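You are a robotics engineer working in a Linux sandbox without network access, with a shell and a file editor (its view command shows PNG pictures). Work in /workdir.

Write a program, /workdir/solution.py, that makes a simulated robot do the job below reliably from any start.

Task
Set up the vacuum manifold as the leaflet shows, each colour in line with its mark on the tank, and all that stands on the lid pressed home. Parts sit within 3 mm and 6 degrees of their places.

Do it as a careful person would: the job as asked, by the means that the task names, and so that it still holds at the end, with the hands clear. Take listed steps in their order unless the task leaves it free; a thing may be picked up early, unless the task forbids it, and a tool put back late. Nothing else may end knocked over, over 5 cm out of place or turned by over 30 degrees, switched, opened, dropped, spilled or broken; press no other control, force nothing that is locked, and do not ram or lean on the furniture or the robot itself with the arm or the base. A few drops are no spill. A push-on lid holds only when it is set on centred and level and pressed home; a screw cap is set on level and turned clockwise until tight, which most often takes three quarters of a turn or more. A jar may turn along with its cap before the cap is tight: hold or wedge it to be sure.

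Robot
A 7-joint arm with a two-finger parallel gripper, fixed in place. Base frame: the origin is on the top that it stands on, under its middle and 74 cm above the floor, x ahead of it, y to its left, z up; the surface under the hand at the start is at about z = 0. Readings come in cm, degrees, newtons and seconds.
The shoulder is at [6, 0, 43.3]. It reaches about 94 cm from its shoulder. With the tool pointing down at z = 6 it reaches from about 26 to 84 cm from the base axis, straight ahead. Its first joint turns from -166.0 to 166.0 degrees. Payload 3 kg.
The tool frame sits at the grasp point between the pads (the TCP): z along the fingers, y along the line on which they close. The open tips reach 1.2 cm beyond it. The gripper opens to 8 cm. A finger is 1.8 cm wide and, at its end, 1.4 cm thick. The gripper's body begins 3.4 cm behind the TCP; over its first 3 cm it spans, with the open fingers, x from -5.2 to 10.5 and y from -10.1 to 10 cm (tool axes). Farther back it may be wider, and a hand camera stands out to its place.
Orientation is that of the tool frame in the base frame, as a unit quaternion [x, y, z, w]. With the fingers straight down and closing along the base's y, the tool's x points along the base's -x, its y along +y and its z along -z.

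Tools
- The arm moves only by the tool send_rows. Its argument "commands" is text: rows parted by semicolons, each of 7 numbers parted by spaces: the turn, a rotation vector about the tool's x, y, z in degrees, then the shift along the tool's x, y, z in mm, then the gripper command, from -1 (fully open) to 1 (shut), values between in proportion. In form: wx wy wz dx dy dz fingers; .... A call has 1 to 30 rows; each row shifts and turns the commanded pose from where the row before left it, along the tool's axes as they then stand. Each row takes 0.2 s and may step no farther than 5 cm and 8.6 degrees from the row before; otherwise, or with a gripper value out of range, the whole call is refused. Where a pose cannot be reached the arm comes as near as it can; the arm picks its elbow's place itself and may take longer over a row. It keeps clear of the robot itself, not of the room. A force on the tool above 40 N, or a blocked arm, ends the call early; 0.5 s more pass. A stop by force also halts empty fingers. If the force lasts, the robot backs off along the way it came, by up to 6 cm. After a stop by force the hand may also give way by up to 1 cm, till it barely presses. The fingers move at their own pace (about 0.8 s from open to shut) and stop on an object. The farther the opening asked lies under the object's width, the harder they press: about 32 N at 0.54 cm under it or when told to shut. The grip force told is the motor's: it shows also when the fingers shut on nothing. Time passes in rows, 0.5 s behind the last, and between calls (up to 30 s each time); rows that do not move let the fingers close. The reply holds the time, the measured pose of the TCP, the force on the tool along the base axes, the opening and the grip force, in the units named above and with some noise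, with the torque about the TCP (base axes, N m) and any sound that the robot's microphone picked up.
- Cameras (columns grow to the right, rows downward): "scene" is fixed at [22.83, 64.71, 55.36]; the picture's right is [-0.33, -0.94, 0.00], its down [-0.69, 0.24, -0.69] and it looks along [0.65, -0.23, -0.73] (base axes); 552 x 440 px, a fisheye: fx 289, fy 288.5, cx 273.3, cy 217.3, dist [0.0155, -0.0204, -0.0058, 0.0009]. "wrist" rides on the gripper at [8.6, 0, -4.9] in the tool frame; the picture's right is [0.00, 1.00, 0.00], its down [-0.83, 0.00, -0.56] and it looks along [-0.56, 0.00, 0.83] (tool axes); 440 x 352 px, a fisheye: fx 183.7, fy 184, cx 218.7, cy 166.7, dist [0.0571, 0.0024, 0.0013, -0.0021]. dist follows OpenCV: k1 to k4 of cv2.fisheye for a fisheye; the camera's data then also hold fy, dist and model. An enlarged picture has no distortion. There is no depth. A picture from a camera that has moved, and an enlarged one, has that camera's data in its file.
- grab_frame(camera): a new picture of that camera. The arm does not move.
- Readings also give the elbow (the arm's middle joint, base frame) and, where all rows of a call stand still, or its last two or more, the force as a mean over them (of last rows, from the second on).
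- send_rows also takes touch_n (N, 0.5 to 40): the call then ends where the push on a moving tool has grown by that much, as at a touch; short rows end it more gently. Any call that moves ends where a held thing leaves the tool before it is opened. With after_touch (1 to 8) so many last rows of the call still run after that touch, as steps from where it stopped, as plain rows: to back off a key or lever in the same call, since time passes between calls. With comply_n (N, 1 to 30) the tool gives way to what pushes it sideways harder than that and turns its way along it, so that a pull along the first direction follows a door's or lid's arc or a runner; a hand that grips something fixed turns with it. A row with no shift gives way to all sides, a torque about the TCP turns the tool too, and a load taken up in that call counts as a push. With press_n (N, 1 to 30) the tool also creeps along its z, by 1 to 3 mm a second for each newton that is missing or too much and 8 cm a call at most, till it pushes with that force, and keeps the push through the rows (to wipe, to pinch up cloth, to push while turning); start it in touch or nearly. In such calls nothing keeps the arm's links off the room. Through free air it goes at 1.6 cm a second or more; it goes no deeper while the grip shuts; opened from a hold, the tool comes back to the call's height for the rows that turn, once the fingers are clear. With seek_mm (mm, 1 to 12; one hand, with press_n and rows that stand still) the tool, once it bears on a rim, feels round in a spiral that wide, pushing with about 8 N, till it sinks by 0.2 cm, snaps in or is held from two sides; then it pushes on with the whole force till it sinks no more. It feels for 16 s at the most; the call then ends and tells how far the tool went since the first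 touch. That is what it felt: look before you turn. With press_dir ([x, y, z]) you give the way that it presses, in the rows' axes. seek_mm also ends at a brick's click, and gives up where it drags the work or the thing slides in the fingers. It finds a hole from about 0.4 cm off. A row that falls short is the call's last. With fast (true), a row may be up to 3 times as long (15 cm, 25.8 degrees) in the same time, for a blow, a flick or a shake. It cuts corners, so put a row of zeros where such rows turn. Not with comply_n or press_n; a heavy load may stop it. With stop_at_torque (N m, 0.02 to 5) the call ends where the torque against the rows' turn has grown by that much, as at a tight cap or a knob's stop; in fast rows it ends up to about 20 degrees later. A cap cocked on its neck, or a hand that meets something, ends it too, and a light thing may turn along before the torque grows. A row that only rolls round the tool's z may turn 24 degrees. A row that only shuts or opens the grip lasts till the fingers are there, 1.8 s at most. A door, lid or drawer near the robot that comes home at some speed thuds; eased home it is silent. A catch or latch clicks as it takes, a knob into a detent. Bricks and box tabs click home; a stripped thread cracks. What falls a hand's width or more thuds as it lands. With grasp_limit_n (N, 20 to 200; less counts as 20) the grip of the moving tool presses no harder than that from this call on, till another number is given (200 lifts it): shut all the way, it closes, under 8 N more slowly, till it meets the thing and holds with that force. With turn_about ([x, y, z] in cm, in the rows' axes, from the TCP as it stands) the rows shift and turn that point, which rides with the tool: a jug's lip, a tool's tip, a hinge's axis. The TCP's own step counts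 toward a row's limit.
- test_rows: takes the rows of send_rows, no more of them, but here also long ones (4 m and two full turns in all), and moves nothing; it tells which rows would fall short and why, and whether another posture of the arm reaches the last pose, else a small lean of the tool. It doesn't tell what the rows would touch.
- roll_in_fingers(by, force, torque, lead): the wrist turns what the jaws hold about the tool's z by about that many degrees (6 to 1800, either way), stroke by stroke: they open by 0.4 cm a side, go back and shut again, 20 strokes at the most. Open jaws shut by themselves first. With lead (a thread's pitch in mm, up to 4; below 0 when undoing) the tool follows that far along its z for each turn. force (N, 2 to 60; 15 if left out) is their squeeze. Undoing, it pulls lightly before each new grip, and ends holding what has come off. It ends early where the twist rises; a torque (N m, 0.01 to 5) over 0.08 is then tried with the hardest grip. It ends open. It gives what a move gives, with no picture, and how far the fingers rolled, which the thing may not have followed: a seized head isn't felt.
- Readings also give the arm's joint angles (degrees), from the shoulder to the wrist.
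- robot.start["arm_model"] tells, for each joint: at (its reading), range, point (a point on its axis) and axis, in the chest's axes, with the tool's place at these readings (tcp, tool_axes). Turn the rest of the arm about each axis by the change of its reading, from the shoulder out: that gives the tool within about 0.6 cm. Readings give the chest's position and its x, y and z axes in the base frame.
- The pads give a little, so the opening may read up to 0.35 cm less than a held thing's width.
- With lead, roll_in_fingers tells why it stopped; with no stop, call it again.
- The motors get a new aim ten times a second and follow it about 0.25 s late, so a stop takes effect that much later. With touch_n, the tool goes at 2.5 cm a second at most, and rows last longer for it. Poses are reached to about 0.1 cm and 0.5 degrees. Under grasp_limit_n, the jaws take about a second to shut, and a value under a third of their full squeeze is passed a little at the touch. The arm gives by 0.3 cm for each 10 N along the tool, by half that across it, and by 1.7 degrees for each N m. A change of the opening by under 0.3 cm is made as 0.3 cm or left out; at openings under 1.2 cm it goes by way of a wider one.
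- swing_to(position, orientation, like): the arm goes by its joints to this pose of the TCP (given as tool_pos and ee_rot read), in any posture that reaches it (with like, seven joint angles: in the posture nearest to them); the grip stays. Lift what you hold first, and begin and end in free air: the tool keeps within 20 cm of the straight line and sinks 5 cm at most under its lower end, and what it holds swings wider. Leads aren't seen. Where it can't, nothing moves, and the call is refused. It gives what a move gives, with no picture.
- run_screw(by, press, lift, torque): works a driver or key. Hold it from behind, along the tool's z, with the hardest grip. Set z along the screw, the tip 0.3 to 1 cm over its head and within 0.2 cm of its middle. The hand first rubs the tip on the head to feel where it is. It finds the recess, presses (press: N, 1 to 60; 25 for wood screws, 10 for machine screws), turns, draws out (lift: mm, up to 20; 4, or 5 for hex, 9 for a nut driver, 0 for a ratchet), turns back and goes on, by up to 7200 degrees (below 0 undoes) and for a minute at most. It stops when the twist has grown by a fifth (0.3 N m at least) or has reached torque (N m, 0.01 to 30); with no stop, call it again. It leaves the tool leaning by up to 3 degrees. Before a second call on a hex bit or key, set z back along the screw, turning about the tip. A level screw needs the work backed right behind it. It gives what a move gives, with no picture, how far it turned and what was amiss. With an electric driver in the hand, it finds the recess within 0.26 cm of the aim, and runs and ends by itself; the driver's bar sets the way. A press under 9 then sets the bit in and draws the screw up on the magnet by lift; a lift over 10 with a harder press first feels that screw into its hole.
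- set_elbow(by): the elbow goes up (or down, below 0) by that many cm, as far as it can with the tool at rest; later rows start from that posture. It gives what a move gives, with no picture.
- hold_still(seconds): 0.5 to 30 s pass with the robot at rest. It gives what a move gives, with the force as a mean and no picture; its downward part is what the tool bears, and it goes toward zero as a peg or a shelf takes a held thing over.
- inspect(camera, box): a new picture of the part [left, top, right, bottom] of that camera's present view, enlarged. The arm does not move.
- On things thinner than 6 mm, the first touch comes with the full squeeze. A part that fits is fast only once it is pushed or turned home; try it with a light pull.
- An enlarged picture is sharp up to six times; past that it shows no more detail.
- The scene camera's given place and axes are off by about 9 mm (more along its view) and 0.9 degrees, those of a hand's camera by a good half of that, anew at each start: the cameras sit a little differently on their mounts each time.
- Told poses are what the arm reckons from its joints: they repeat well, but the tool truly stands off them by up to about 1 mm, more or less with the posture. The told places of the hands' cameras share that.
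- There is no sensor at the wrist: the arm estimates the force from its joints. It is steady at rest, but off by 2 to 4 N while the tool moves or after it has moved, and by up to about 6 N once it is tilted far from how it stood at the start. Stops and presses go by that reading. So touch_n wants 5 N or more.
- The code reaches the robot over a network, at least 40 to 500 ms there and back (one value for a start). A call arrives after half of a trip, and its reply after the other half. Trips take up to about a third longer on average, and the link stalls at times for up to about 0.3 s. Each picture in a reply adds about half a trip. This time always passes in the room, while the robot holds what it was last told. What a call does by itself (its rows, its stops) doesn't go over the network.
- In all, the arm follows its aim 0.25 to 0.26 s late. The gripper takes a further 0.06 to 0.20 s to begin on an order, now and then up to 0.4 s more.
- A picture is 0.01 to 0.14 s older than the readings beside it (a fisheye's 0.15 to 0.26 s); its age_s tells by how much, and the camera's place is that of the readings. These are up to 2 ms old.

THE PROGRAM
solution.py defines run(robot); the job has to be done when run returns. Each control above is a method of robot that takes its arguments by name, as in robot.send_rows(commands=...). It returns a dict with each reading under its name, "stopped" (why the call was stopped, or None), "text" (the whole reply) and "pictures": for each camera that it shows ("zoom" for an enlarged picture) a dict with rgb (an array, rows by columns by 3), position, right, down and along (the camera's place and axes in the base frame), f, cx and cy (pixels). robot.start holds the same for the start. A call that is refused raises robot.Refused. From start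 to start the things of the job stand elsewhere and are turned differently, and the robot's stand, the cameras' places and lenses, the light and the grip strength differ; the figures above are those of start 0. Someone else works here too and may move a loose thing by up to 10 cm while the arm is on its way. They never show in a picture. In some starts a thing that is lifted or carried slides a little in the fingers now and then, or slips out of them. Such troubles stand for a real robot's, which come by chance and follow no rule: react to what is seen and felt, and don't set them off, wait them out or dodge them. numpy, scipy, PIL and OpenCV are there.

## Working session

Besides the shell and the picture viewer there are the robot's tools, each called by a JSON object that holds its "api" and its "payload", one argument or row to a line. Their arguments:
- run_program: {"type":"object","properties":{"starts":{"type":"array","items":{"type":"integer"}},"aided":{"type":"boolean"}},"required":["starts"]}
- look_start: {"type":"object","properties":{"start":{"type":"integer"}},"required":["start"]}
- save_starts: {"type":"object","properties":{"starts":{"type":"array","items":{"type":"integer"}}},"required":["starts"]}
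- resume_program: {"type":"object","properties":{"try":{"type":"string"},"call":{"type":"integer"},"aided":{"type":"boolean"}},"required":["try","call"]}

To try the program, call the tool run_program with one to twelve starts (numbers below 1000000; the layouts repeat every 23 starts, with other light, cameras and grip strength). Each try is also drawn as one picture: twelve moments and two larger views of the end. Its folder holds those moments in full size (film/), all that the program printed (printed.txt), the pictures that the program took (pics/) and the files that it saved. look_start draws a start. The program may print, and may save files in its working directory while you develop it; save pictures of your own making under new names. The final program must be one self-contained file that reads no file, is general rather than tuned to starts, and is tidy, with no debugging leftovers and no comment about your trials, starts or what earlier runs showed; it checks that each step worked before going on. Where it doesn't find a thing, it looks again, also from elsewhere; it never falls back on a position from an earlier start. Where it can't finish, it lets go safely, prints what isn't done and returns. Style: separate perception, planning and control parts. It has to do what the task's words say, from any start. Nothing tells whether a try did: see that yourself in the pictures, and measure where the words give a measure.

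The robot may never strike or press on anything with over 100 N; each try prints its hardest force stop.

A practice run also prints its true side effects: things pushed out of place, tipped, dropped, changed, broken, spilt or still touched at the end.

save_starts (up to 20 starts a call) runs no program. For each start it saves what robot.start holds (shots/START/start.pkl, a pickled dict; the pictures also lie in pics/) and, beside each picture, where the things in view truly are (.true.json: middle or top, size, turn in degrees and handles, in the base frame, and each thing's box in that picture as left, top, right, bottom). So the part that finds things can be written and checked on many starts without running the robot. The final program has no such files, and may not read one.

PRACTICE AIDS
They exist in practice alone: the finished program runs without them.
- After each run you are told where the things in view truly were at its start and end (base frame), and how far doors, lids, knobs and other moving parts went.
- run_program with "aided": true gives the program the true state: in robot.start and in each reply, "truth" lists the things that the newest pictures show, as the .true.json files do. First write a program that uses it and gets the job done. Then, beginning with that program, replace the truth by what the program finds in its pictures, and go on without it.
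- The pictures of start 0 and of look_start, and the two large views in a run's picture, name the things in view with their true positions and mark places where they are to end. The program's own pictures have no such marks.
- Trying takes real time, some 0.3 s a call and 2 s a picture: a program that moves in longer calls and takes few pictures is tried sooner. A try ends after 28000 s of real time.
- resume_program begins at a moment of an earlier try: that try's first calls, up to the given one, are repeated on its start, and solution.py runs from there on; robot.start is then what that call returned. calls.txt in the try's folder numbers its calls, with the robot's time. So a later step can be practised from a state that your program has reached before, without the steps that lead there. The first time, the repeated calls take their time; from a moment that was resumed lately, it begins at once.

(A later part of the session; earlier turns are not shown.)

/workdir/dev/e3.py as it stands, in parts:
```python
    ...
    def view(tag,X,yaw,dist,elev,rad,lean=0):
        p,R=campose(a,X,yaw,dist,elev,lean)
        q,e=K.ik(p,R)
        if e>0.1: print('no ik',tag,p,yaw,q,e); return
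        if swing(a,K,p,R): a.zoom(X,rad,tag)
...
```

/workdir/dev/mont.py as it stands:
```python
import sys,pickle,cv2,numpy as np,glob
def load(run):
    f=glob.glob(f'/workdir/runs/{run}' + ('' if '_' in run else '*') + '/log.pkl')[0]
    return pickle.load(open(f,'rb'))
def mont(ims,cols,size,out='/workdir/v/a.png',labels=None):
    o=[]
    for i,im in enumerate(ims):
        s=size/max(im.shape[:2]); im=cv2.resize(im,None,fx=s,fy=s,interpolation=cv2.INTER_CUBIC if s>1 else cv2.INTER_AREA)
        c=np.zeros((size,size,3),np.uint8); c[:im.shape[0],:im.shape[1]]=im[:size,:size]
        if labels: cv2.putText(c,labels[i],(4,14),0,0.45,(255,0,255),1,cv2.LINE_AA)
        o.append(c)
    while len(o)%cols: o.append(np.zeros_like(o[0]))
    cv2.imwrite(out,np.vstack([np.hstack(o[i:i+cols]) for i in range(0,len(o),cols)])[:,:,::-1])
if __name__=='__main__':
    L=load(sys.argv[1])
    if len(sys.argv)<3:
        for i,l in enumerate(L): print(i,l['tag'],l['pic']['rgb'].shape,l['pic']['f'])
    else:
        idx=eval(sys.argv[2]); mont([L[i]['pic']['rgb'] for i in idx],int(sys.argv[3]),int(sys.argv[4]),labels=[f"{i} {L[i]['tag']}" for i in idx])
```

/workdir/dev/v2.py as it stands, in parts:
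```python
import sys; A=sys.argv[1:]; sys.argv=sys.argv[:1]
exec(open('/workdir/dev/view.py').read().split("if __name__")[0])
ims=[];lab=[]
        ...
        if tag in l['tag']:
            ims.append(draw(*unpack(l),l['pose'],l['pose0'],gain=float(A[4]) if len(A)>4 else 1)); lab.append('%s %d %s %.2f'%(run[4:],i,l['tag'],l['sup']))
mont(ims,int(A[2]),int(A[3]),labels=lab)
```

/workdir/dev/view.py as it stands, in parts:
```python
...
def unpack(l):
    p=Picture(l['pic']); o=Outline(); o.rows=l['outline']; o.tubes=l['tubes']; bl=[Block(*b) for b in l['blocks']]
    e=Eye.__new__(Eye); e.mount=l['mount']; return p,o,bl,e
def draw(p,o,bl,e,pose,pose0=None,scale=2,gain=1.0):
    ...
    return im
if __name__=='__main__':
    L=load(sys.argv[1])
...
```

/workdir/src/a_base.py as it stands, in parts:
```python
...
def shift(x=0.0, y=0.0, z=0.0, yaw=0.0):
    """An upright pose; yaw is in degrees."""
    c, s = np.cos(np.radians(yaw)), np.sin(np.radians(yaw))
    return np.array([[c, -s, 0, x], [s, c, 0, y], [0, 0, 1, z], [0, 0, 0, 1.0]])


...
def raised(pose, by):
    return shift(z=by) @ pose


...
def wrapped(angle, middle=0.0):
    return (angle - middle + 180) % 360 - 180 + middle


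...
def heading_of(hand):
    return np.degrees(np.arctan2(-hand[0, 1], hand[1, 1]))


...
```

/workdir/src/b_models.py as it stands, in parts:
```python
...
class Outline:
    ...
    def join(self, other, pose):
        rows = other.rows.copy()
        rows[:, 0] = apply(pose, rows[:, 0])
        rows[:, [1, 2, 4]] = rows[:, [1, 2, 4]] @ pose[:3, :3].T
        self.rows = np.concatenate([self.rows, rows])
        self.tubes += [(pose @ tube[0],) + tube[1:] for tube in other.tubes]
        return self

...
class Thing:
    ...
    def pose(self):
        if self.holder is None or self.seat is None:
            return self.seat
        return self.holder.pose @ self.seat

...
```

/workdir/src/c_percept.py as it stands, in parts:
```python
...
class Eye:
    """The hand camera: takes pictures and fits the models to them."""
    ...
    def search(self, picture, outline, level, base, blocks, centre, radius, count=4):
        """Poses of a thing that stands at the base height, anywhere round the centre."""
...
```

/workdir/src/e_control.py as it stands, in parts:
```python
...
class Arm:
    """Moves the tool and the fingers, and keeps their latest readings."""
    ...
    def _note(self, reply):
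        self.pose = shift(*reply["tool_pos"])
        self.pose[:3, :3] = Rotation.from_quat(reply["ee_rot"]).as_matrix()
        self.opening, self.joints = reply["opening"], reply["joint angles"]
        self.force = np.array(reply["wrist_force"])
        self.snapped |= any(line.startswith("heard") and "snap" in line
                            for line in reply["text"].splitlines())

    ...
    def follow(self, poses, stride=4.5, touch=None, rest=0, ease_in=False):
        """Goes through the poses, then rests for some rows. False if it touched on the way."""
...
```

View /workdir/v/a.png

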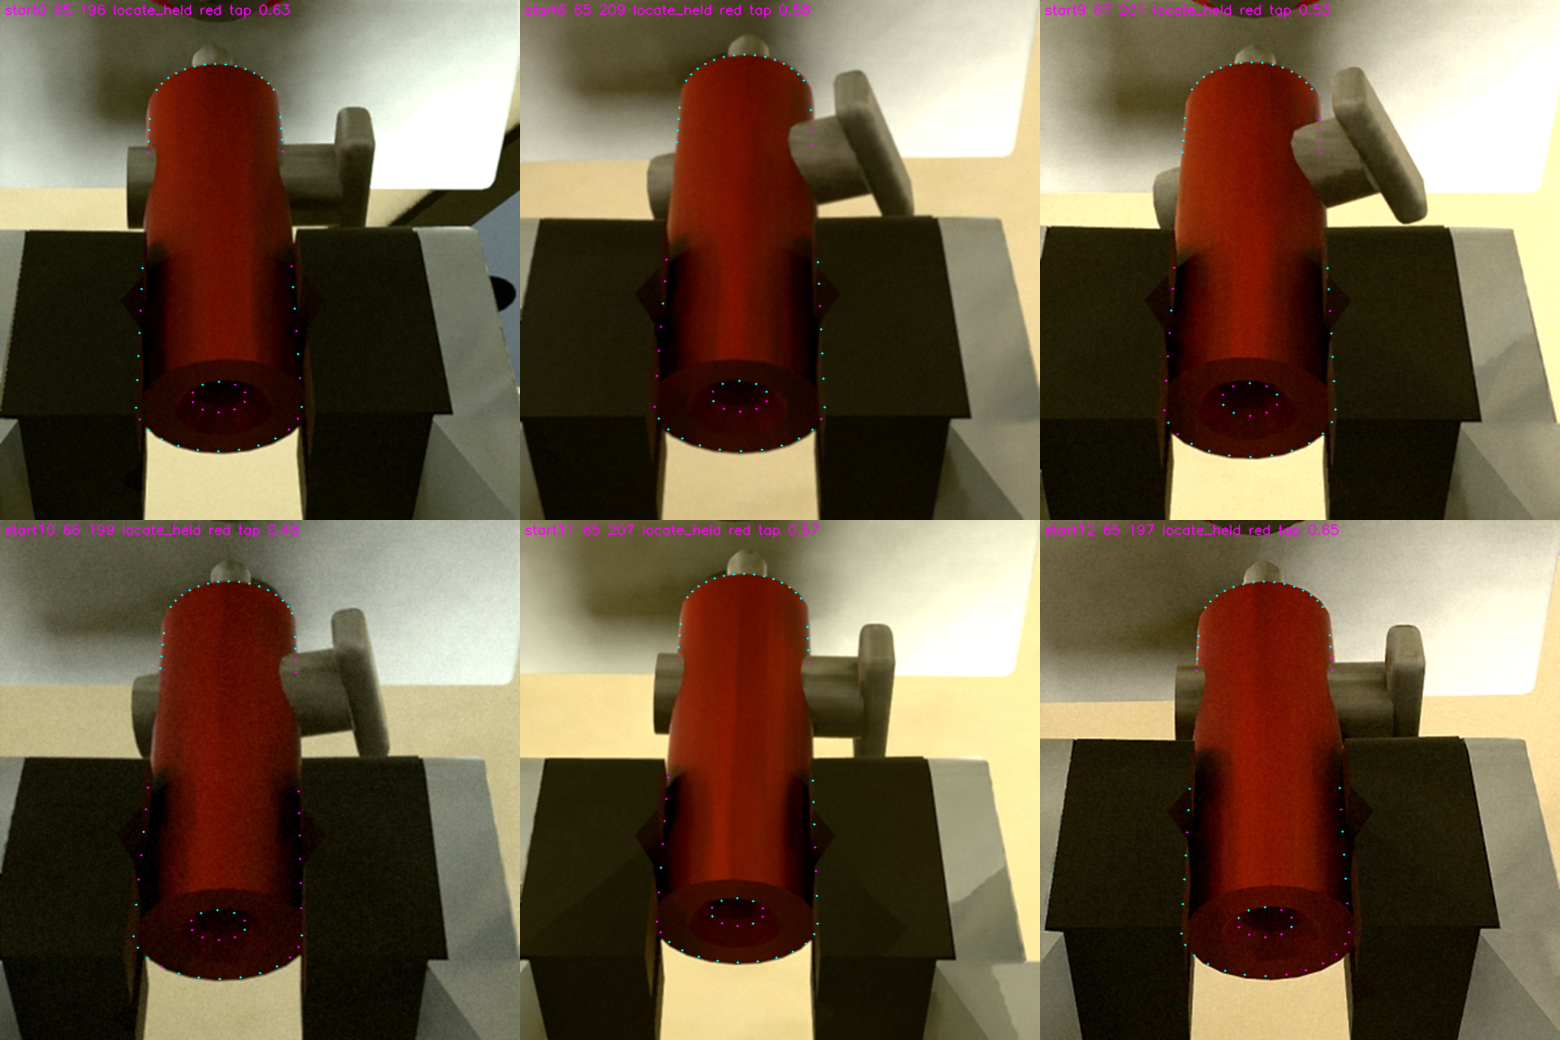

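```bash
cd /workdir; cat > dev/show.sh <<'E'
#!/bin/bash
f=/workdir/runs/$1/log.txt; [ -f $f ] || f=/workdir/runs/$1/printed.txt
awk -v a=$2 -v b=$3 '{n=$1; gsub(/\[/,"",n); if ($0 ~ /^\[/) cur=n+0; if (cur>=a && cur<=b) print}' $f | sed "s/'stops so far: [0-9]*, the hardest at [0-9]* N',* *//; s/; the commanded pose.*'\]/]/" | grep -v "send_rows \[\]" | cut -c1-${4:-175}
E
chmod +x dev/show.sh; dev/show.sh 010_start9 187 201; sed -n '188,200p' runs/010_start9/calls.txt; for s in 0 1 2 3 4 6 7 9 10 11 12; do grep -A12 "GRASP red tap" runs/010_start$s/printed.txt | grep -E "GRASP|gripped|locate vial" | cut -d']' -f2- | tr '\n' ' ' | sed 's/  */ /g' | cut -c1-220; echo; done; cat dev/explib.py | head -40
```

```text
[187 320]    fit locate lid sup 0.76 n 141 [-0.08 -0.06  0.01 -0.    0.    0.46]
[187 320]    fit offset stopper sup 0.89 n 45 [-0.   -0.02 -0.02 -0.21 -0.04  0.  ]
[187 320]    offset [-0.   -0.02 -0.02 -0.21 -0.04  0.  ]
[187 320]    TRUE! seated stopper [-20.1    0.16  -0.07] yaw 29.1 tilt 0/0.1
[187 320] GRASP red tap [67.96 13.66  4.74  9.41  0.  ] ways 13 12
[189 324]       ~ elbow ['out of reach, approached as far as the arm can: row 1', ] [16.8, -9.1, -29.8, 155.7, -8.6, 32.6, -11.6]
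[191 328]    fit locate vial tray sup 0.87 n 200 [-0.02  0.02  0.08 -0.    0.   -0.01]
[193 333]    gripped d [ 0.01 -0.04  0.12] F [ 0.   1.8 -0.1] op 1.22
[196 338]       ~ elbow ['out of reach, approached as far as the arm can: row 1', ] [29.2, 27.8, -16.8, 106.2, 10.1, 47.8, 3.0]
[198 341]    fit locate lid sup 0.70 n 174 [-0.08 -0.02 -0.    0.    0.   -0.24]
[200 343]    fit locate lid sup 0.72 n 106 [ 0.05  0.02 -0.02  0.   -0.    0.15]
[201 343]    fit locate_held red tap sup 0.53 n 39 [-0.01 -0.01 -0.05 -0.16 -0.51 -0.02]
[201 343]    slide 0.07
[201 343]    TRUE! held red tap [ 0.04 -0.    0.04] yaw 24.2 tilt 1/0.1
188 323.4 s send_rows
189 324.4 s set_elbow
190 328.5 s send_rows
191 328.7 s inspect
192 332.3 s send_rows
193 333.4 s send_rows
194 336.2 s send_rows
195 337.1 s send_rows
196 338.1 s set_elbow
197 340.6 s send_rows
198 340.8 s inspect
199 342.8 s send_rows
200 343.0 s inspect
 GRASP red tap [67.86 1.27 4.69 21.99 0. ] ways 13 12 fit locate vial tray sup 0.85 n 217 [-0.01 0.01 0.08 0. -0. 0. ] gripped d [ 0.05 -0.06 0.07] F [ 0.9 -0.6 1.5] op 1.24 

 GRASP red tap [ 69.93 -37.35 4.74 23.12 0. ] ways 13 12 fit locate vial tray sup 0.87 n 220 [ 0.02 -0.01 0.05 0. -0. -0.02] gripped d [-0.01 0.04 0.07] F [ 2.8 -0.3 -0.9] op 1.22 

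 GRASP red tap [66.41 3.96 4.69 -5.7 0. ] ways 13 12 fit locate vial tray sup 0.87 n 206 [-0.05 -0.02 0.08 0. -0. -0.04] gripped d [-0.01 0.07 0.05] F [-0.5 -0.2 0.6] op 1.25 

 GRASP red tap [69.64 11.57 4.74 2.11 -0. ] ways 13 12 fit locate vial tray sup 0.70 n 183 [-0.02 0.03 0.05 -0. -0. -0.06] gripped d [0.01 0.05 0.09] F [ 0.2 0.4 -0.3] op 1.25 

 GRASP red tap [73.89 49.15 4.72 29.86 0. ] ways 13 12 fit locate vial tray sup 0.68 n 184 [-0. 0. 0.06 -0. 0. -0.01] gripped d [-0. 0.02 0.06] F [-0.6 0.3 0. ] op 1.25 

 GRASP red tap [69.11 -0.56 4.76 -6.41 0. ] ways 13 12 fit locate vial tray sup 0.73 n 191 [-0.01 0.01 0.08 -0. -0. -0.01] gripped d [-0.01 -0.02 0.08] F [-0.5 0.3 0.5] op 1.22 

 GRASP red tap [ 68.15 1.99 4.75 -10.38 0.01] ways 13 12 fit locate vial tray sup 0.86 n 204 [ 0. 0.04 0.08 -0. 0. 0.05] gripped d [-0.05 0.05 0.07] F [-0.4 1. 3.9] op 1.23 

 GRASP red tap [67.96 13.66 4.74 9.41 0. ] ways 13 12 fit locate vial tray sup 0.87 n 200 [-0.02 0.02 0.08 -0. 0. -0.01] gripped d [ 0.01 -0.04 0.12] F [ 0. 1.8 -0.1] op 1.22 

 GRASP red tap [63.53 51.65 4.68 19.67 0. ] ways 13 12 fit locate vial tray sup 0.85 n 218 [ 0. 0.01 0.02 0. -0. -0.01] gripped d [-0.03 0.05 0.14] F [ 1. -0.8 0.5] op 1.24 

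 GRASP red tap [67.09 9.61 4.73 25.19 -0. ] ways 13 12 fit locate vial tray sup 0.80 n 210 [-0.01 0.02 0.1 -0. -0. -0.05] gripped d [ 0.06 -0.06 0.04] F [ 0.5 -0.8 0.8] op 1.22 

 GRASP red tap [ 61.9 -45.23 4.72 -1.45 0. ] ways 13 12 fit locate vial tray sup 0.86 n 234 [ 0.04 0.01 0.04 0. -0. -0.02] gripped d [ 0.02 -0.01 0.01] F [-1.4 -0.4 0.3] op 1.24 

import numpy as np, cv2, pickle
from scipy.spatial.transform import Rotation as Rot
np.set_printoptions(precision=2, suppress=True, linewidth=160)
def down(yaw, lean=0.0):
    """yaw: direction the camera looks towards; lean>0: fingers point that way"""
    return (Rot.from_euler('z', yaw, degrees=True)*Rot.from_euler('y', -lean, degrees=True)).as_matrix() @ np.diag([-1.,1,-1])
class Arm:
    def __init__(s, robot):
        s.r=robot; s.g=-1.0; s.take(robot.start); s.cp,s.cR=s.p.copy(),s.R.copy()
        w=robot.start['pictures']['wrist']; s.w=w
        s.Rc=s.R.T@np.array([w['right'],w['down'],w['along']]).T; s.pc=s.R.T@(w['position']-s.p)
        s.log=[]
    def take(s,r):
        s.last=r; s.p=np.array(r['tool_pos']); s.R=Rot.from_quat(r['ee_rot']).as_matrix(); s.q=np.array(r['joint angles'])
    def rows(s,p,R,step=4.0,turn=8.0,p0=None,R0=None):
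        p0=s.cp if p0 is None else p0; R0=s.cR if R0 is None else R0
        w=Rot.from_matrix(R0.T@R).as_rotvec(degrees=True); d=np.array(p)-p0
        n=int(max(1,np.ceil(np.linalg.norm(d)/step),np.ceil(np.linalg.norm(w)/turn)))
        out=[];Rk=R0
        for k in range(n):
            out.append(list(w/n)+list(Rk.T@d/n*10)+[s.g]); Rk=Rk@Rot.from_rotvec(w/n,degrees=True).as_matrix()
        return out
    def fmt(s,rows): return ';'.join(' '.join('%.4f'%v for v in r) for r in rows)
    def go(s,p,R=None,step=4.0,quiet=False,**kw):
        R=s.cR if R is None else R; p=np.array(p,float)
        rows=s.rows(p,R,step)
        for i in range(0,len(rows),30):
            r=s.r.send_rows(commands=s.fmt(rows[i:i+30]),**kw); s.take(r)
            if r['stopped']: break
        e=s.p-p; a=np.degrees(Rot.from_matrix(s.R@R.T).as_rotvec())
        if not quiet: print('go',p,'err',e,a,'q',s.q,'F',r['wrist_force'],'stop',r['stopped'], [l for l in r['text'].split('\n') if 'short' in l])
        if r['stopped'] or np.linalg.norm(e)>0.5 or kw.get('press_n'): s.cp,s.cR=s.p.copy(),s.R.copy()
        else: s.cp,s.cR=p,R
        return r
    def grip(s,width,**kw):
        s.g=float(np.clip(1-width/4,-1,1)); r=s.r.send_rows(commands='0 0 0 0 0 0 %.4f'%s.g,**kw); s.take(r)
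        print('grip',width,r['opening'],r['finger_force'],r['wrist_force'],r['tool_pos']); return r
    def pix(s,X):
        w=s.w; c=s.Rc.T@(s.R.T@(np.array(X,float)-s.p)-s.pc); rr=np.hypot(c[0],c[1]); th=np.arctan2(rr,c[2]); k=w['dist']
        td=th*(1+k[0]*th**2+k[1]*th**4+k[2]*th**6+k[3]*th**8)
```

```bash
cd /workdir; cat > dev/e5.py <<'E'

def run(robot):
    np.set_printoptions(precision=2, suppress=True, linewidth=200)
    arm = Arm(robot); arm.fingers = 1.0; eye = Eye(robot, arm) if "wrist" in robot.start.get("pictures", {}) else None
    def t(tag):
        r = robot.inspect(camera="wrist", box=[150, 200, 290, 340]); T = r["truth"]; T = T["things"] if isinstance(T, dict) else T
        x = [q for q in T if q["name"] == "red tap"]
        print(tag, r["time_s"], x and (x[0]["centre"], x[0]["yaw"], x[0]["tilt"], "rel %.1f" % wrapped(x[0]["yaw"] - heading_of(arm.pose))), arm.pose[:3, 3], arm.opening, arm.joints)
    t("gripped"); arm.follow([arm.aim], rest=3); t("wait")
    for h in (0.3, 0.7, 2, 8, 11):
        arm.follow([raised(arm.aim, h)], stride=3.0); t("up %s" % h)
    for by in (3, 10, 30, 30):
        r = robot.set_elbow(by=by); arm._note(r); print(r["elbow"], r["text"].split("\n")[:1]); t("elbow %s" % by)
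    for i in range(3):
        arm.follow([shift(-4, -7) @ arm.aim]); t("move")
    for by in (1, 30, 30):
        r = robot.set_elbow(by=by); arm._note(r); print(r["elbow"]); t("elbow %s" % by)
    print(r["text"], list(r))
E
cat src/a_base.py src/b_models.py src/c_percept.py src/d_plan.py src/e_control.py dev/e5.py > solution.py
```

```text
(no output)
```

{"api": "resume_program", "payload": {
  "try": "010_start9",
  "call": 193,
  "aided": true
}}

```text
start 9: the program crashed; ended at 334 s after 1 calls; force stops 1, the hardest at 40 N; side effects: spe tap red is still touched; picture: runs/011_start9/film.png
truly, at the start (base frame, cm): manifold tank middle [51.8, -6.4, 4.3], turned -173.0 degrees; vial carrier middle [82.0, -6.2, 3.2], turned 159.0 degrees; manifold lid middle [22.7, -12.4, 1.9], turned 166.0 degrees; red vial middle [67.5, 10.2, 3.3], turned -176.0 degrees; yellow vial middle [77.4, 11.0, 3.3], turned -176.0 degrees; green vial middle [62.5, 9.9, 3.3], turned -176.0 degrees; blue vial middle [72.5, 10.6, 3.3], turned -176.0 degrees; red tap middle [72.0, 16.4, 2.9], turned -176.0 degrees; red cartridge middle [30.0, 10.0, 4.3], turned 161.0 degrees; yellow tap middle [62.1, 15.6, 2.9], turned -176.0 degrees; yellow cartridge middle [39.4, 6.7, 4.3], turned 161.0 degrees; green tap middle [77.0, 16.7, 2.9], turned -176.0 degrees; green cartridge middle [34.7, 8.4, 4.3], turned 161.0 degrees; blue tap middle [67.0, 16.0, 2.9], turned -176.0 degrees; blue cartridge middle [44.1, 5.1, 4.3], turned 161.0 degrees; black stopper middle [46.0, 10.2, 2.3], turned 161.0 degrees
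truly, at the end (base frame, cm): manifold tank middle [51.8, -6.4, 4.3], turned -173.0 degrees; vial carrier middle [52.9, -6.4, 4.4], turned -174.0 degrees; manifold lid middle [52.7, -6.3, 9.9], turned -173.0 degrees; red tap middle [72.0, 16.3, 2.9], turned -176.0 degrees; red cartridge middle [30.0, 10.0, 4.3], turned 161.0 degrees; yellow tap middle [62.1, 15.6, 2.9], turned -176.0 degrees; yellow cartridge middle [39.4, 6.7, 4.3], turned 161.0 degrees; green tap middle [77.0, 16.7, 2.9], turned -176.0 degrees; green cartridge middle [34.7, 8.4, 4.3], turned 161.0 degrees; blue tap middle [67.0, 16.0, 2.9], turned -176.0 degrees; blue cartridge middle [44.1, 5.1, 4.3], turned 161.0 degrees; vacuum gauge middle [52.7, -6.3, 12.6], turned -174.0 degrees; vial holder middle [69.8, 13.2, 0.9], turned -176.0 degrees; cartridge holder middle [38.0, 10.1, 0.9], turned 161.0 degrees
Traceback (most recent call last):
  File "solution.py", line 974, in run
    t("gripped"); arm.follow([arm.aim], rest=3); t("wait")
    ~^^^^^^^^^^^
  File "solution.py", line 973, in t
    print(tag, r["time_s"], x and (x[0]["centre"], x[0]["yaw"], x[0]["tilt"], "rel %.1f" % wrapped(x[0]["yaw"] - heading_of(arm.pose))), arm.pose[:3, 3], arm.opening, arm.joints)
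               ~^^^^^^^^^^
KeyError: 'time_s'
```

```bash
cd /workdir; sed -i 's/print(tag, r\["time_s"\], /print(tag, /' dev/e5.py; cat src/a_base.py src/b_models.py src/c_percept.py src/d_plan.py src/e_control.py dev/e5.py > solution.py
```

```text
(no output)
```

{"api": "resume_program", "payload": {
  "try": "010_start9",
  "call": 193,
  "aided": true
}}

```text
start 9: the program ran to its end; ended at 355 s after 33 calls; force stops 0; side effects: spe tap red is still touched; picture: runs/012_start9/film.png
truly, at the start (base frame, cm): manifold tank middle [51.8, -6.4, 4.3], turned -173.0 degrees; vial carrier middle [82.0, -6.2, 3.2], turned 159.0 degrees; manifold lid middle [22.7, -12.4, 1.9], turned 166.0 degrees; red vial middle [67.5, 10.2, 3.3], turned -176.0 degrees; yellow vial middle [77.4, 11.0, 3.3], turned -176.0 degrees; green vial middle [62.5, 9.9, 3.3], turned -176.0 degrees; blue vial middle [72.5, 10.6, 3.3], turned -176.0 degrees; red tap middle [72.0, 16.4, 2.9], turned -176.0 degrees; red cartridge middle [30.0, 10.0, 4.3], turned 161.0 degrees; yellow tap middle [62.1, 15.6, 2.9], turned -176.0 degrees; yellow cartridge middle [39.4, 6.7, 4.3], turned 161.0 degrees; green tap middle [77.0, 16.7, 2.9], turned -176.0 degrees; green cartridge middle [34.7, 8.4, 4.3], turned 161.0 degrees; blue tap middle [67.0, 16.0, 2.9], turned -176.0 degrees; blue cartridge middle [44.1, 5.1, 4.3], turned 161.0 degrees; black stopper middle [46.0, 10.2, 2.3], turned 161.0 degrees
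truly, at the end (base frame, cm): manifold tank middle [51.8, -6.4, 4.3], turned -173.0 degrees; vial carrier middle [52.9, -6.4, 4.4], turned -174.0 degrees; manifold lid middle [52.7, -6.3, 9.9], turned -173.0 degrees; red tap middle [60.1, -4.7, 25.0], turned -176.0 degrees; red cartridge middle [30.0, 10.0, 4.3], turned 161.0 degrees; yellow tap middle [62.1, 15.6, 2.9], turned -176.0 degrees; yellow cartridge middle [39.4, 6.7, 4.3], turned 161.0 degrees; green tap middle [77.0, 16.7, 2.9], turned -176.0 degrees; green cartridge middle [34.7, 8.4, 4.3], turned 161.0 degrees; blue tap middle [67.0, 16.0, 2.9], turned -176.0 degrees; blue cartridge middle [44.1, 5.1, 4.3], turned 161.0 degrees; black stopper middle [62.7, -5.2, 11.1], turned 141.0 degrees; black stopper middle [42.8, -7.5, 11.1], turned 111.0 degrees; vacuum gauge middle [52.7, -6.3, 12.6], turned -174.0 degrees; vial holder middle [69.8, 13.2, 0.9], turned -176.0 degrees; cartridge holder middle [38.0, 10.1, 0.9], turned 161.0 degrees
.1, 0.4]
up 2 ([72.0, 16.4, 5.8], -176.0, 0, 'rel -179.9') [71.99 16.05  7.75] 1.28 [23.6, 54.8, -11.0, 90.7, 15.7, 36.2, 0.6]
up 8 ([72.0, 16.3, 13.8], -176.0, 0, 'rel -179.9') [71.97 16.   15.76] 1.22 [24.8, 45.0, -12.6, 95.0, 13.7, 41.8, 1.6]
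up 11 ([72.0, 16.3, 24.9], -176.0, 0, 'rel -179.9') [71.96 16.04 26.77] 1.22 [27.6, 34.2, -16.3, 95.8, 11.8, 51.9, 2.7]
[28.6, 9.19, 65.0] ['time_s: 343.2']
elbow 3 ([72.0, 16.3, 24.8], -176.0, 0, 'rel -179.9') [71.99 16.03 26.77] 1.22 [27.6, 34.2, -16.3, 95.8, 11.8, 51.8, 2.7]
[28.6, 9.19, 65.0] ['time_s: 344.5']
elbow 10 ([72.0, 16.3, 24.8], -176.0, 0, 'rel -179.9') [71.99 16.03 26.77] 1.22 [27.6, 34.2, -16.3, 95.8, 11.8, 51.8, 2.7]
[28.6, 9.19, 65.0] ['time_s: 345.7']
elbow 30 ([72.0, 16.3, 24.8], -176.0, 0, 'rel -179.9') [71.99 16.03 26.77] 1.22 [27.6, 34.2, -16.3, 95.8, 11.8, 51.8, 2.7]
[28.6, 9.19, 65.0] ['time_s: 347.0']
elbow 30 ([72.0, 16.3, 24.8], -176.0, 0, 'rel -179.9') [71.99 16.03 26.77] 1.22 [27.6, 34.2, -16.3, 95.8, 11.8, 51.8, 2.7]
move ([68.0, 9.3, 24.9], -176.0, 0, 'rel -179.9') [68.02  9.03 26.89] 1.22 [24.9, 25.9, -17.8, 109.5, 11.0, 46.4, -2.8]
move ([64.0, 2.3, 24.9], -176.0, 0, 'rel -179.8') [64.05  2.01 26.88] 1.22 [21.4, 19.2, -19.9, 120.1, 9.8, 42.4, -8.6]
move ([60.1, -4.8, 25.0], -176.0, 0, 'rel -179.9') [60.06 -5.07 26.96] 1.22 [17.1, 13.7, -22.5, 128.2, 8.5, 39.5, -15.3]
[21.22, 1.39, 72.2]
elbow 1 ([60.1, -4.7, 25.0], -176.0, 0, 'rel -179.9') [60.08 -5.02 26.92] 1.22 [17.2, 13.8, -22.5, 128.1, 8.4, 39.6, -15.1]
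[21.22, 1.39, 72.2]
elbow 30 ([60.1, -4.7, 25.0], -176.0, 0, 'rel -179.9') [60.08 -5.02 26.92] 1.22 [17.2, 13.8, -22.5, 128.1, 8.4, 39.6, -15.1]
[21.22, 1.39, 72.2]
elbow 30 ([60.1, -4.7, 25.0], -176.0, 0, 'rel -179.9') [60.08 -5.02 26.92] 1.22 [17.2, 13.8, -22.5, 128.1, 8.4, 39.6, -15.1]
time_s: 355.0
tool_pos: [60.08, -5.02, 26.92]
ee_rot: [-0.034, 0.999, 0.002, -0.002]
wrist_force: [-0.3, 2.3, -0.1]
torque: [-0.11, 0.19, -0.05]
opening: 1.22
finger_force: 31.8
joint angles: [17.2, 13.8, -22.5, 128.1, 8.4, 39.6, -15.1]
elbow: [21.22, 1.39, 72.2]
out of reach, approached as far as the arm can: row 1
chest position: [0.0, 0.0, 43.31]
chest axes: [[1.0, 0.0, 0.0], [0.0, 1.0, 0.0], [0.0, 0.0, 1.0]]
stops so far: 1, the hardest at 40 N ['stopped', 'text', 'time_s', 'tool_pos', 'ee_rot', 'wrist_force', 'torque', 'opening', 'finger_force', 'joint angles', 'elbow', 'out of reach, approached as far as the arm can', 'chest position', 'chest axes', 'stops so far', 'truth', 'pictures']
```

```bash
cd /workdir; export OMP_NUM_THREADS=1 OPENBLAS_NUM_THREADS=1; cat > dev/v3.py <<'E'
import sys; A=sys.argv[1:]; sys.argv=sys.argv[:1]
exec(open('/workdir/dev/view.py').read().split("if __name__")[0])
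ims=[];lab=[]
for spec in A[0].split():
    run,calls=spec.split(':'); L=load(run)
    for c in calls.split(','):
      for i,l in enumerate(L):
        if l['tag'].startswith(c.replace('_',' ')+' ') or l['tag']==c.replace('_',' '):
            ims.append(draw(*unpack(l),l['pose'],l['pose0'],gain=float(A[3]) if len(A)>3 else 1)); lab.append('%s %d %s %.2f'%(run[4:],i,l['tag'],l['sup']))
mont(ims,int(A[1]),int(A[2]),labels=lab)
E
dev/show.sh 010_start6 180 186; dev/show.sh 010_start9 114 119;  python3 dev/v3.py "010_start6:183,185,186,195 010_start5:127,129,136 010_start9:116,118,125" 4 480 1.1
```

```text
[181 308]       ~ elbow ['out of reach, approached as far as the arm can: row 1'] [33.5, -9.0, -25.9, 155.8, -7.9, 32.5, -72.6]
[183 312]    fit locate lid sup 0.80 n 118 [ 0.01  0.01 -0.02 -0.    0.    0.2 ]
[185 314]    fit locate lid sup 0.67 n 83 [ 0.1   0.05  0.1   0.    0.   -0.21]
[186 314]    fit locate_held stopper sup 0.57 n 29 [-0.03 -0.   -0.06  0.08  0.22 -0.  ]
[186 314]    slide 0.06
[186 314]    TRUE! held stopper [-20.04   0.07   2.2 ] yaw 30.4 tilt 0/0.3
[114 193]       ~ elbow ['out of reach, approached as far as the arm can: row 1'] [-54.4, -3.6, 23.3, 147.8, -3.9, 46.9, -198.9]
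[116 198]    fit locate tank sup 0.56 n 240 [-0.05  0.06  0.   -0.    0.    0.07]
[118 200]    fit locate_held lid sup 0.54 n 99 [-0.02 -0.   -0.01  0.01  0.12 -0.21]
[118 200]    slide 0.07
[118 200]    TRUE held lid [ 0.02  0.02 -0.13] yaw -0.1 tilt 0/0.0
[118 200]    TRUE held-after lid [ 0.03  0.03 -0.12] yaw -0.3 tilt 0/0.1
[119 202]    aligned d [-0.01 -0.01 -0.03] F [-0.8  0.4 -3.4] op 2.48
```

View /workdir/v/a.png

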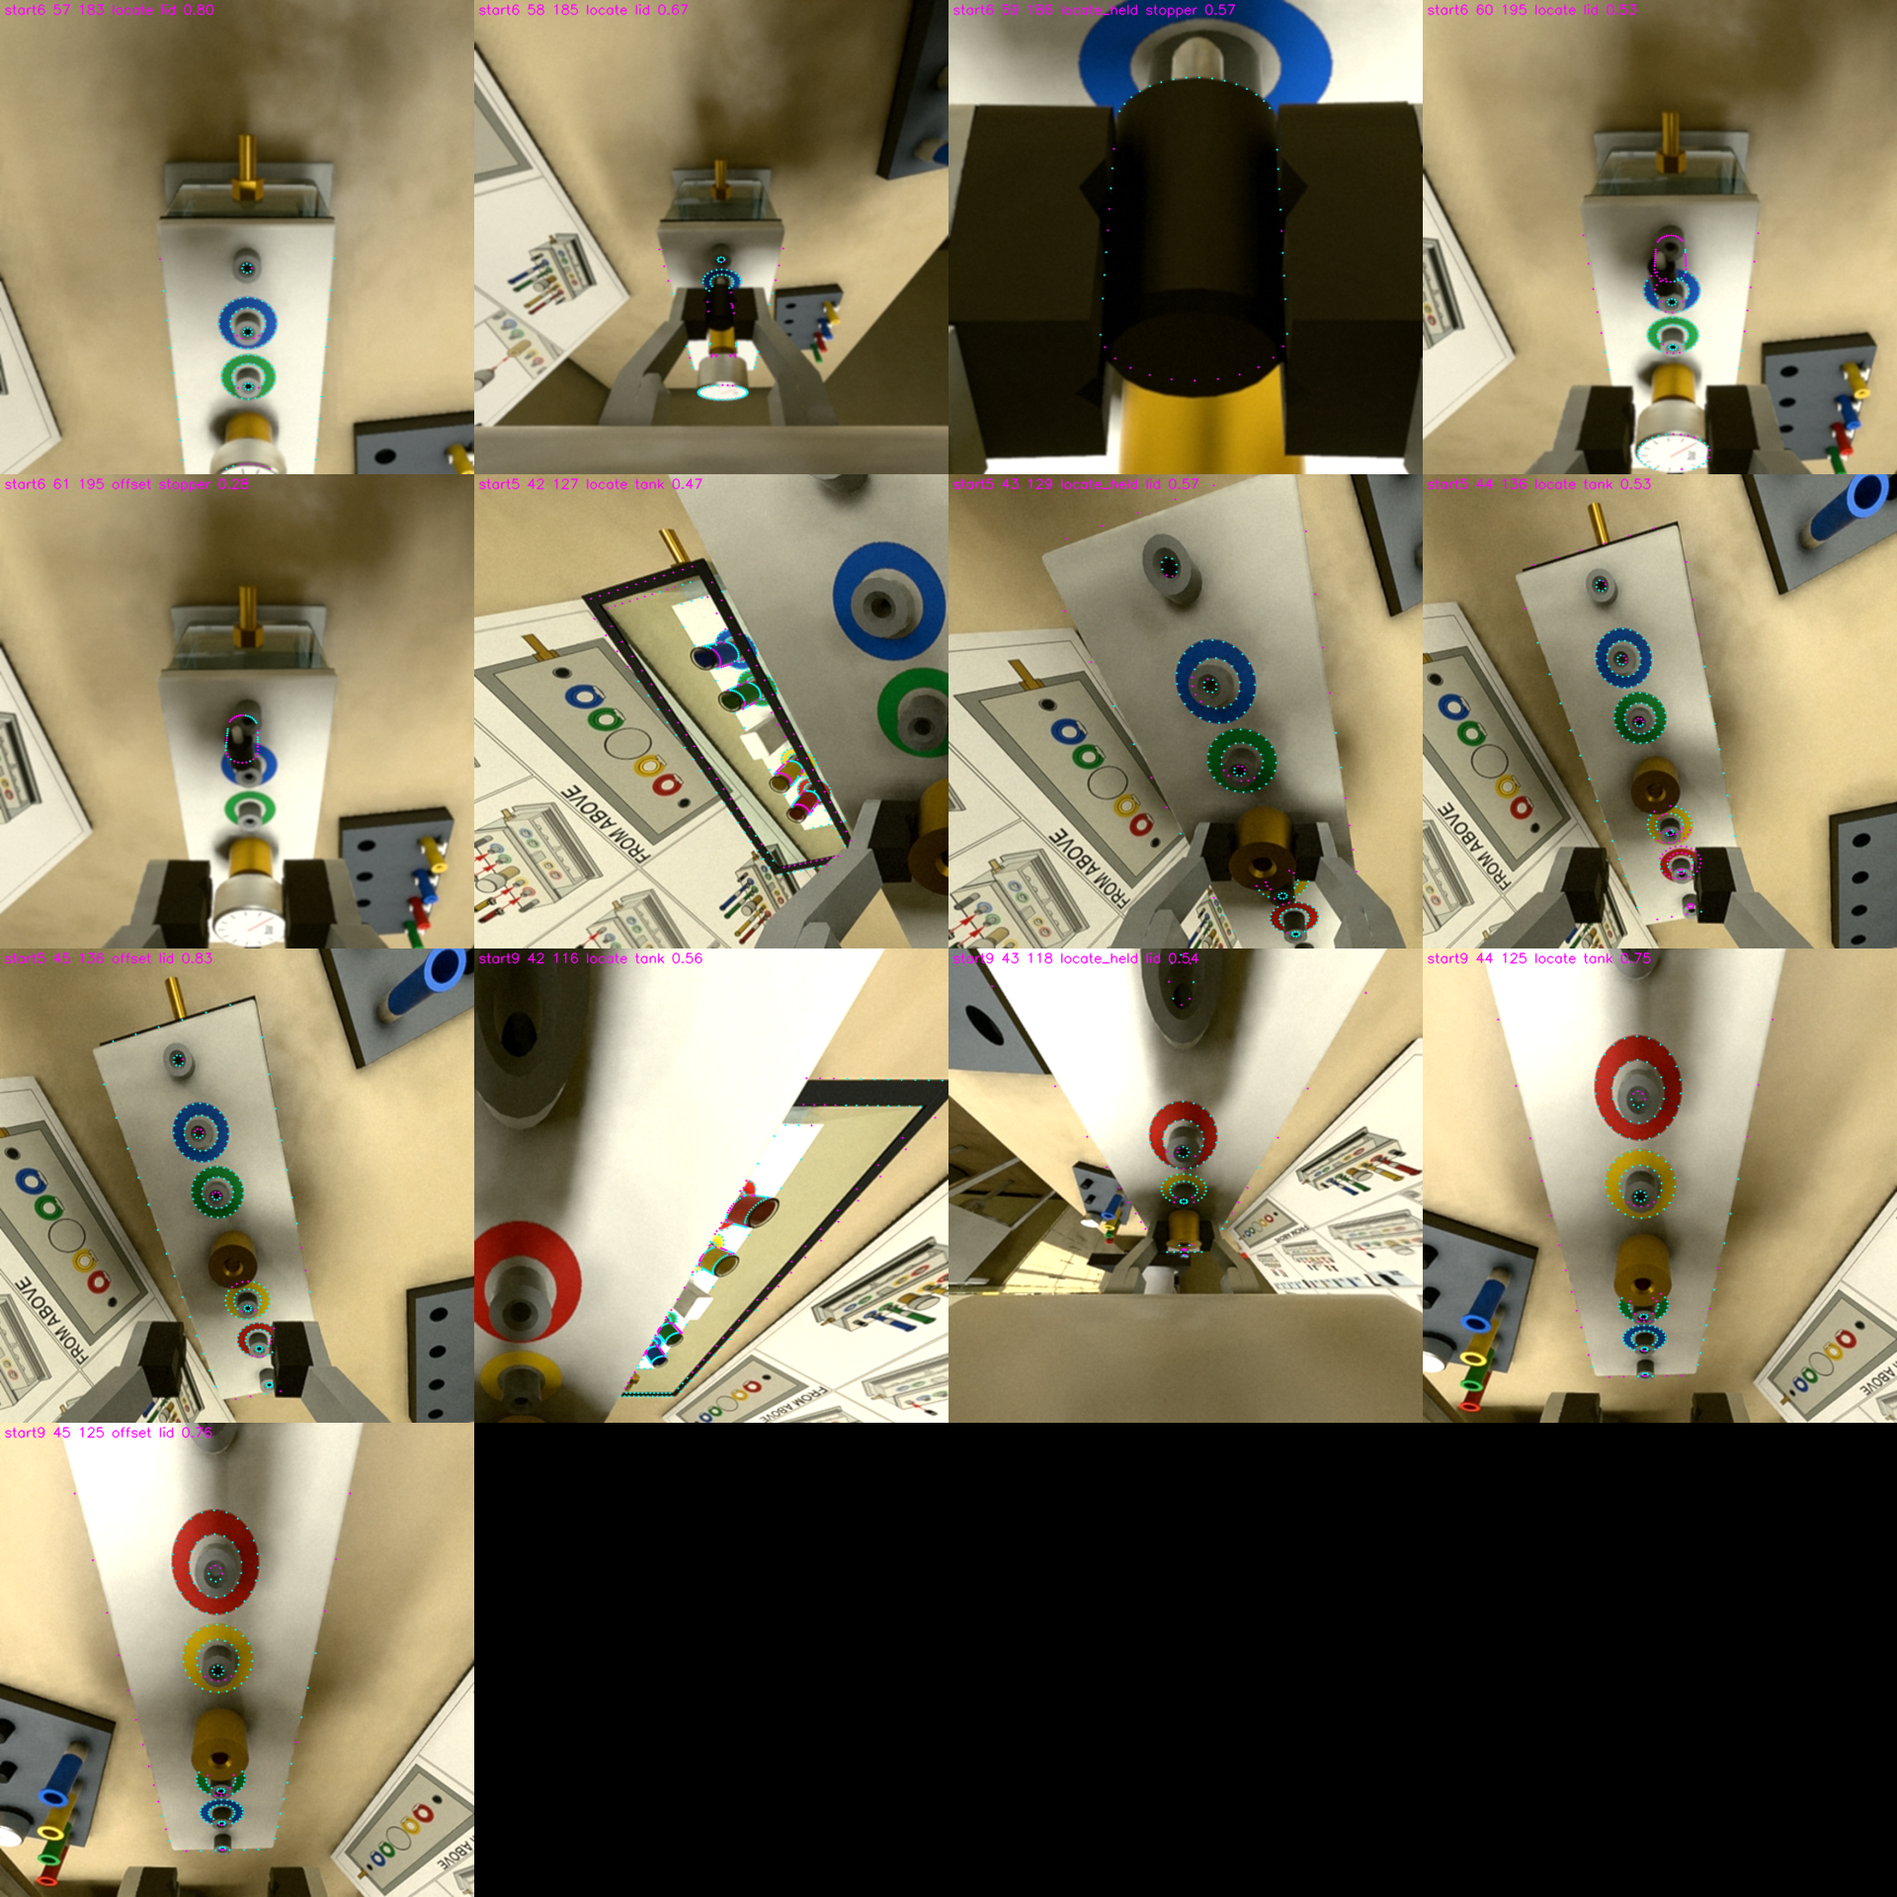

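```bash
cd /workdir; dev/show.sh 010_start2 311 321 150; echo; dev/show.sh 010_start9 340 348 150; echo;  dev/show.sh 010_start11 345 353 150; echo; for s in 0 3 4 10 12; do grep -E "GRASP|pressed|sought|eased" runs/010_start$s/printed.txt | python3 -c "
import sys,re,numpy as np
o=[]
for l in sys.stdin:
    m=re.search(r'GRASP (.*?) \[',l)
    if m: n=m.group(1); continue
    m=re.search(r'(\w+ ?\d*) d \[(.*?)\] F \[(.*?)\]',l)
    if 'eased' in l: continue
    o.append('%s:%s'%(n.split()[-1][:3],','.join('%.0f'%float(x) for x in m.group(3).split())))
print(' '.join(o))"; done
```

```text
[311 536]    fit locate lid sup 0.78 n 242 [ 0.02  0.06 -0.04  0.    0.    0.02]
[313 538]    fit locate lid sup 0.77 n 185 [ 0.    0.02 -0.03  0.   -0.   -0.02]
[314 538]    fit locate_held yellow cartridge sup 0.58 n 49 [ 0.07  0.02 -0.03 -0.09  1.72 -0.08]
[314 538]    slide 0.15
[314 538]    TRUE held yellow cartridge [-0.02 -0.   -0.01] yaw -0.0 tilt 0/0.2
[315 540]    aligned d [-0.01 -0.06 -0.01] F [-1.6 -0.7  1.6] op 1.55
[316 542]       ~ send_rows ['stopped in row 6: TOUCH'] [55.5, -13.63, 18.95] [6.2, 21.6, -20.4, 131.3, 11.4, 33.4, -23.0]
[316 542]    inserted d [0.04 0.02 0.55] F [-0.3  0.5  1.9] op 1.55
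[317 544]       ~ send_rows ['heard: snap'] [55.42, -13.6, 18.33] [6.0, 22.2, -19.9, 131.8, 12.0, 31.4, -23.3]
[317 544]    pressed 20 d [-0.04  0.05 -0.07] F [-3.2 -2.3 20.7] op 1.55
[318 546]       ~ send_rows ['heard: pop'] [55.3, -13.58, 18.39] [5.9, 22.1, -19.8, 131.8, 11.9, 31.9, -23.4]
[318 546]    eased d [-0.16  0.07 -0.01] F [-0.6 -0.8  2. ] op 1.55
[319 547]       ~ send_rows ['heard: snap'] [55.3, -13.58, 18.38] [5.9, 22.1, -19.8, 131.8, 12.0, 32.0, -23.4]
[321 549]    fit locate lid sup 0.77 n 251 [-0.04 -0.06 -0.05  0.   -0.    0.21]
[321 549]    fit offset yellow cartridge sup 0.89 n 75 [ 0.11  0.01 -0.03  0.17 -1.47 -0.  ]
[321 549]    offset [ 0.11  0.01 -0.03  0.17 -1.47 -0.  ]
[321 549]    TRUE seated yellow cartridge [0.05 0.01 0.05] yaw -0.2 tilt 1/0.0
[321 549] GRASP green cartridge [25.23 -0.87  6.52 15.46 -8.  ] ways 13 13

[340 564]    fit locate lid sup 0.79 n 204 [-0.02 -0.   -0.02 -0.   -0.   -0.06]
[341 564]    fit locate_held green cartridge sup 0.39 n 42 [ 0.06  0.01 -0.06 -0.17  1.52 -0.12]
[341 564]    slide 0.12
[341 564]    TRUE held green cartridge [0.01 0.01 0.  ] yaw 0.3 tilt 0/0.4
[342 566]    aligned d [-0.07 -0.   -0.05] F [-0.4 -0.5  1. ] op 1.55
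[343 568]       ~ send_rows ['stopped in row 6: TOUCH'] [49.06, -6.89, 19.04] [34.9, 14.8, -40.3, 146.5, 19.4, 27.0, -29.2]
[343 568]    inserted d [ 0.01 -0.01  0.53] F [-0.9 -0.2  1.6] op 1.55
[344 570]       ~ send_rows ['heard: snap', ] [49.02, -6.88, 18.44] [33.9, 15.9, -38.9, 146.6, 21.2, 25.8, -30.3]
[344 570]    pressed 20 d [-0.03 -0.   -0.07] F [-1.5 -1.4 20. ] op 1.55
[345 571]       ~ send_rows ['heard: pop', ] [48.97, -6.89, 18.46] [33.9, 15.8, -38.9, 146.5, 20.9, 26.2, -30.2]
[345 571]    eased d [-0.08 -0.01 -0.05] F [-0.8  0.2  2.9] op 1.55
[346 572]       ~ send_rows ['heard: snap', ] [48.97, -6.89, 18.32] [33.7, 16.0, -38.7, 146.5, 21.1, 26.1, -30.4]
[348 574]    fit locate lid sup 0.78 n 310 [-0.01  0.02 -0.1   0.   -0.    0.03]
[348 574]    fit offset green cartridge sup 0.84 n 74 [ 0.06  0.01 -0.16  0.13 -1.29 -0.  ]
[348 574]    offset [ 0.06  0.01 -0.16  0.13 -1.29 -0.  ]
[348 574]    TRUE seated green cartridge [0.07 0.01 0.  ] yaw 0.4 tilt 0/0.0
[348 574] GRASP blue cartridge [38.43  7.54  6.54 56.83 -0.  ] ways 11 11

[345 583]    fit locate lid sup 0.80 n 223 [ 0.02  0.01  0.   -0.   -0.   -0.13]
[346 583]    fit locate_held green cartridge sup 0.50 n 38 [ 0.03 -0.   -0.01  0.04  2.41  0.03]
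[346 583]    slide 0.19
[346 583]    TRUE held green cartridge [ 0.   -0.04  0.09] yaw -0.3 tilt 0/0.1
[347 585]    aligned d [ 0.03 -0.06  0.03] F [ 0.7 -0.5 -0.3] op 1.57
[348 586]       ~ send_rows ['stopped in row 6: TOUCH'] [50.25, -7.08, 19.02] [23.1, 14.6, -29.8, 144.1, 14.7, 28.1, -17.4]
[348 586]    inserted d [ 0.03 -0.    0.59] F [ 0.3 -0.5  1.5] op 1.57
[349 588]       ~ send_rows ['heard: snap'] [50.17, -7.07, 18.37] [22.6, 15.5, -28.8, 144.5, 16.1, 26.3, -18.3]
[349 588]    pressed 20 d [-0.05  0.01 -0.06] F [ 0.5 -2.7 19.6] op 1.57
[350 590]       ~ send_rows ['heard: pop'] [50.08, -6.98, 18.4] [22.7, 15.3, -29.0, 144.4, 15.6, 26.9, -18.0]
[350 590]    eased d [-0.14  0.1  -0.03] F [ 0.8 -1.8  0.1] op 1.57
[351 591]       ~ send_rows ['heard: snap'] [50.08, -6.98, 18.4] [22.7, 15.4, -29.0, 144.4, 15.6, 27.0, -18.0]
[353 593]    fit locate lid sup 0.69 n 319 [-0.03 -0.01 -0.06  0.   -0.    0.18]
[353 593]    fit offset green cartridge sup 0.88 n 74 [ 0.08 -0.01 -0.02  0.08 -1.59  0.  ]
[353 593]    offset [ 0.08 -0.01 -0.02  0.08 -1.59  0.  ]
[353 593]    TRUE seated green cartridge [ 0.04 -0.02  0.04] yaw -0.6 tilt 1/0.0
[353 593] GRASP blue cartridge [37.46  5.29  6.57 37.91 -0.  ] ways 11 11

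gau:-0,5,20 gau:-1,5,27 sto:-2,1,20 sto:-3,2,22 tap:-1,1,22 tap:-0,0,20 tap:-2,1,20 tap:1,1,20 car:2,-0,20 car:-1,-1,4 car:2,2,20 car:2,-1,19
gau:-1,1,19 sto:-1,1,20 sto:-0,0,19 tap:0,1,20 tap:-1,0,21 tap:-2,-1,19 tap:1,2,21 car:-2,0,21 car:1,1,20 car:0,-1,-1 car:0,1,2
gau:-3,-1,20 sto:-2,-0,19 sto:0,1,19 tap:-3,-0,19 tap:-6,-3,21 tap:-4,2,20 tap:-1,1,20 car:-2,-0,1 car:-0,2,0 car:-1,3,19 car:-2,-1,1
gau:1,-3,18 sto:-1,-2,20 sto:0,-1,19 tap:0,-1,21 tap:-1,-4,19 tap:-1,-2,20 tap:1,-1,19 car:0,-2,22 car:2,-1,20 car:1,-2,22 car:2,-0,20
gau:-3,3,21 sto:-1,3,19 sto:1,0,21 tap:-1,2,20 tap:-2,-0,20 tap:-2,1,20 tap:-2,-1,21 car:-0,-1,19 car:0,-1,1 car:-0,1,0 car:-2,-0,20
```

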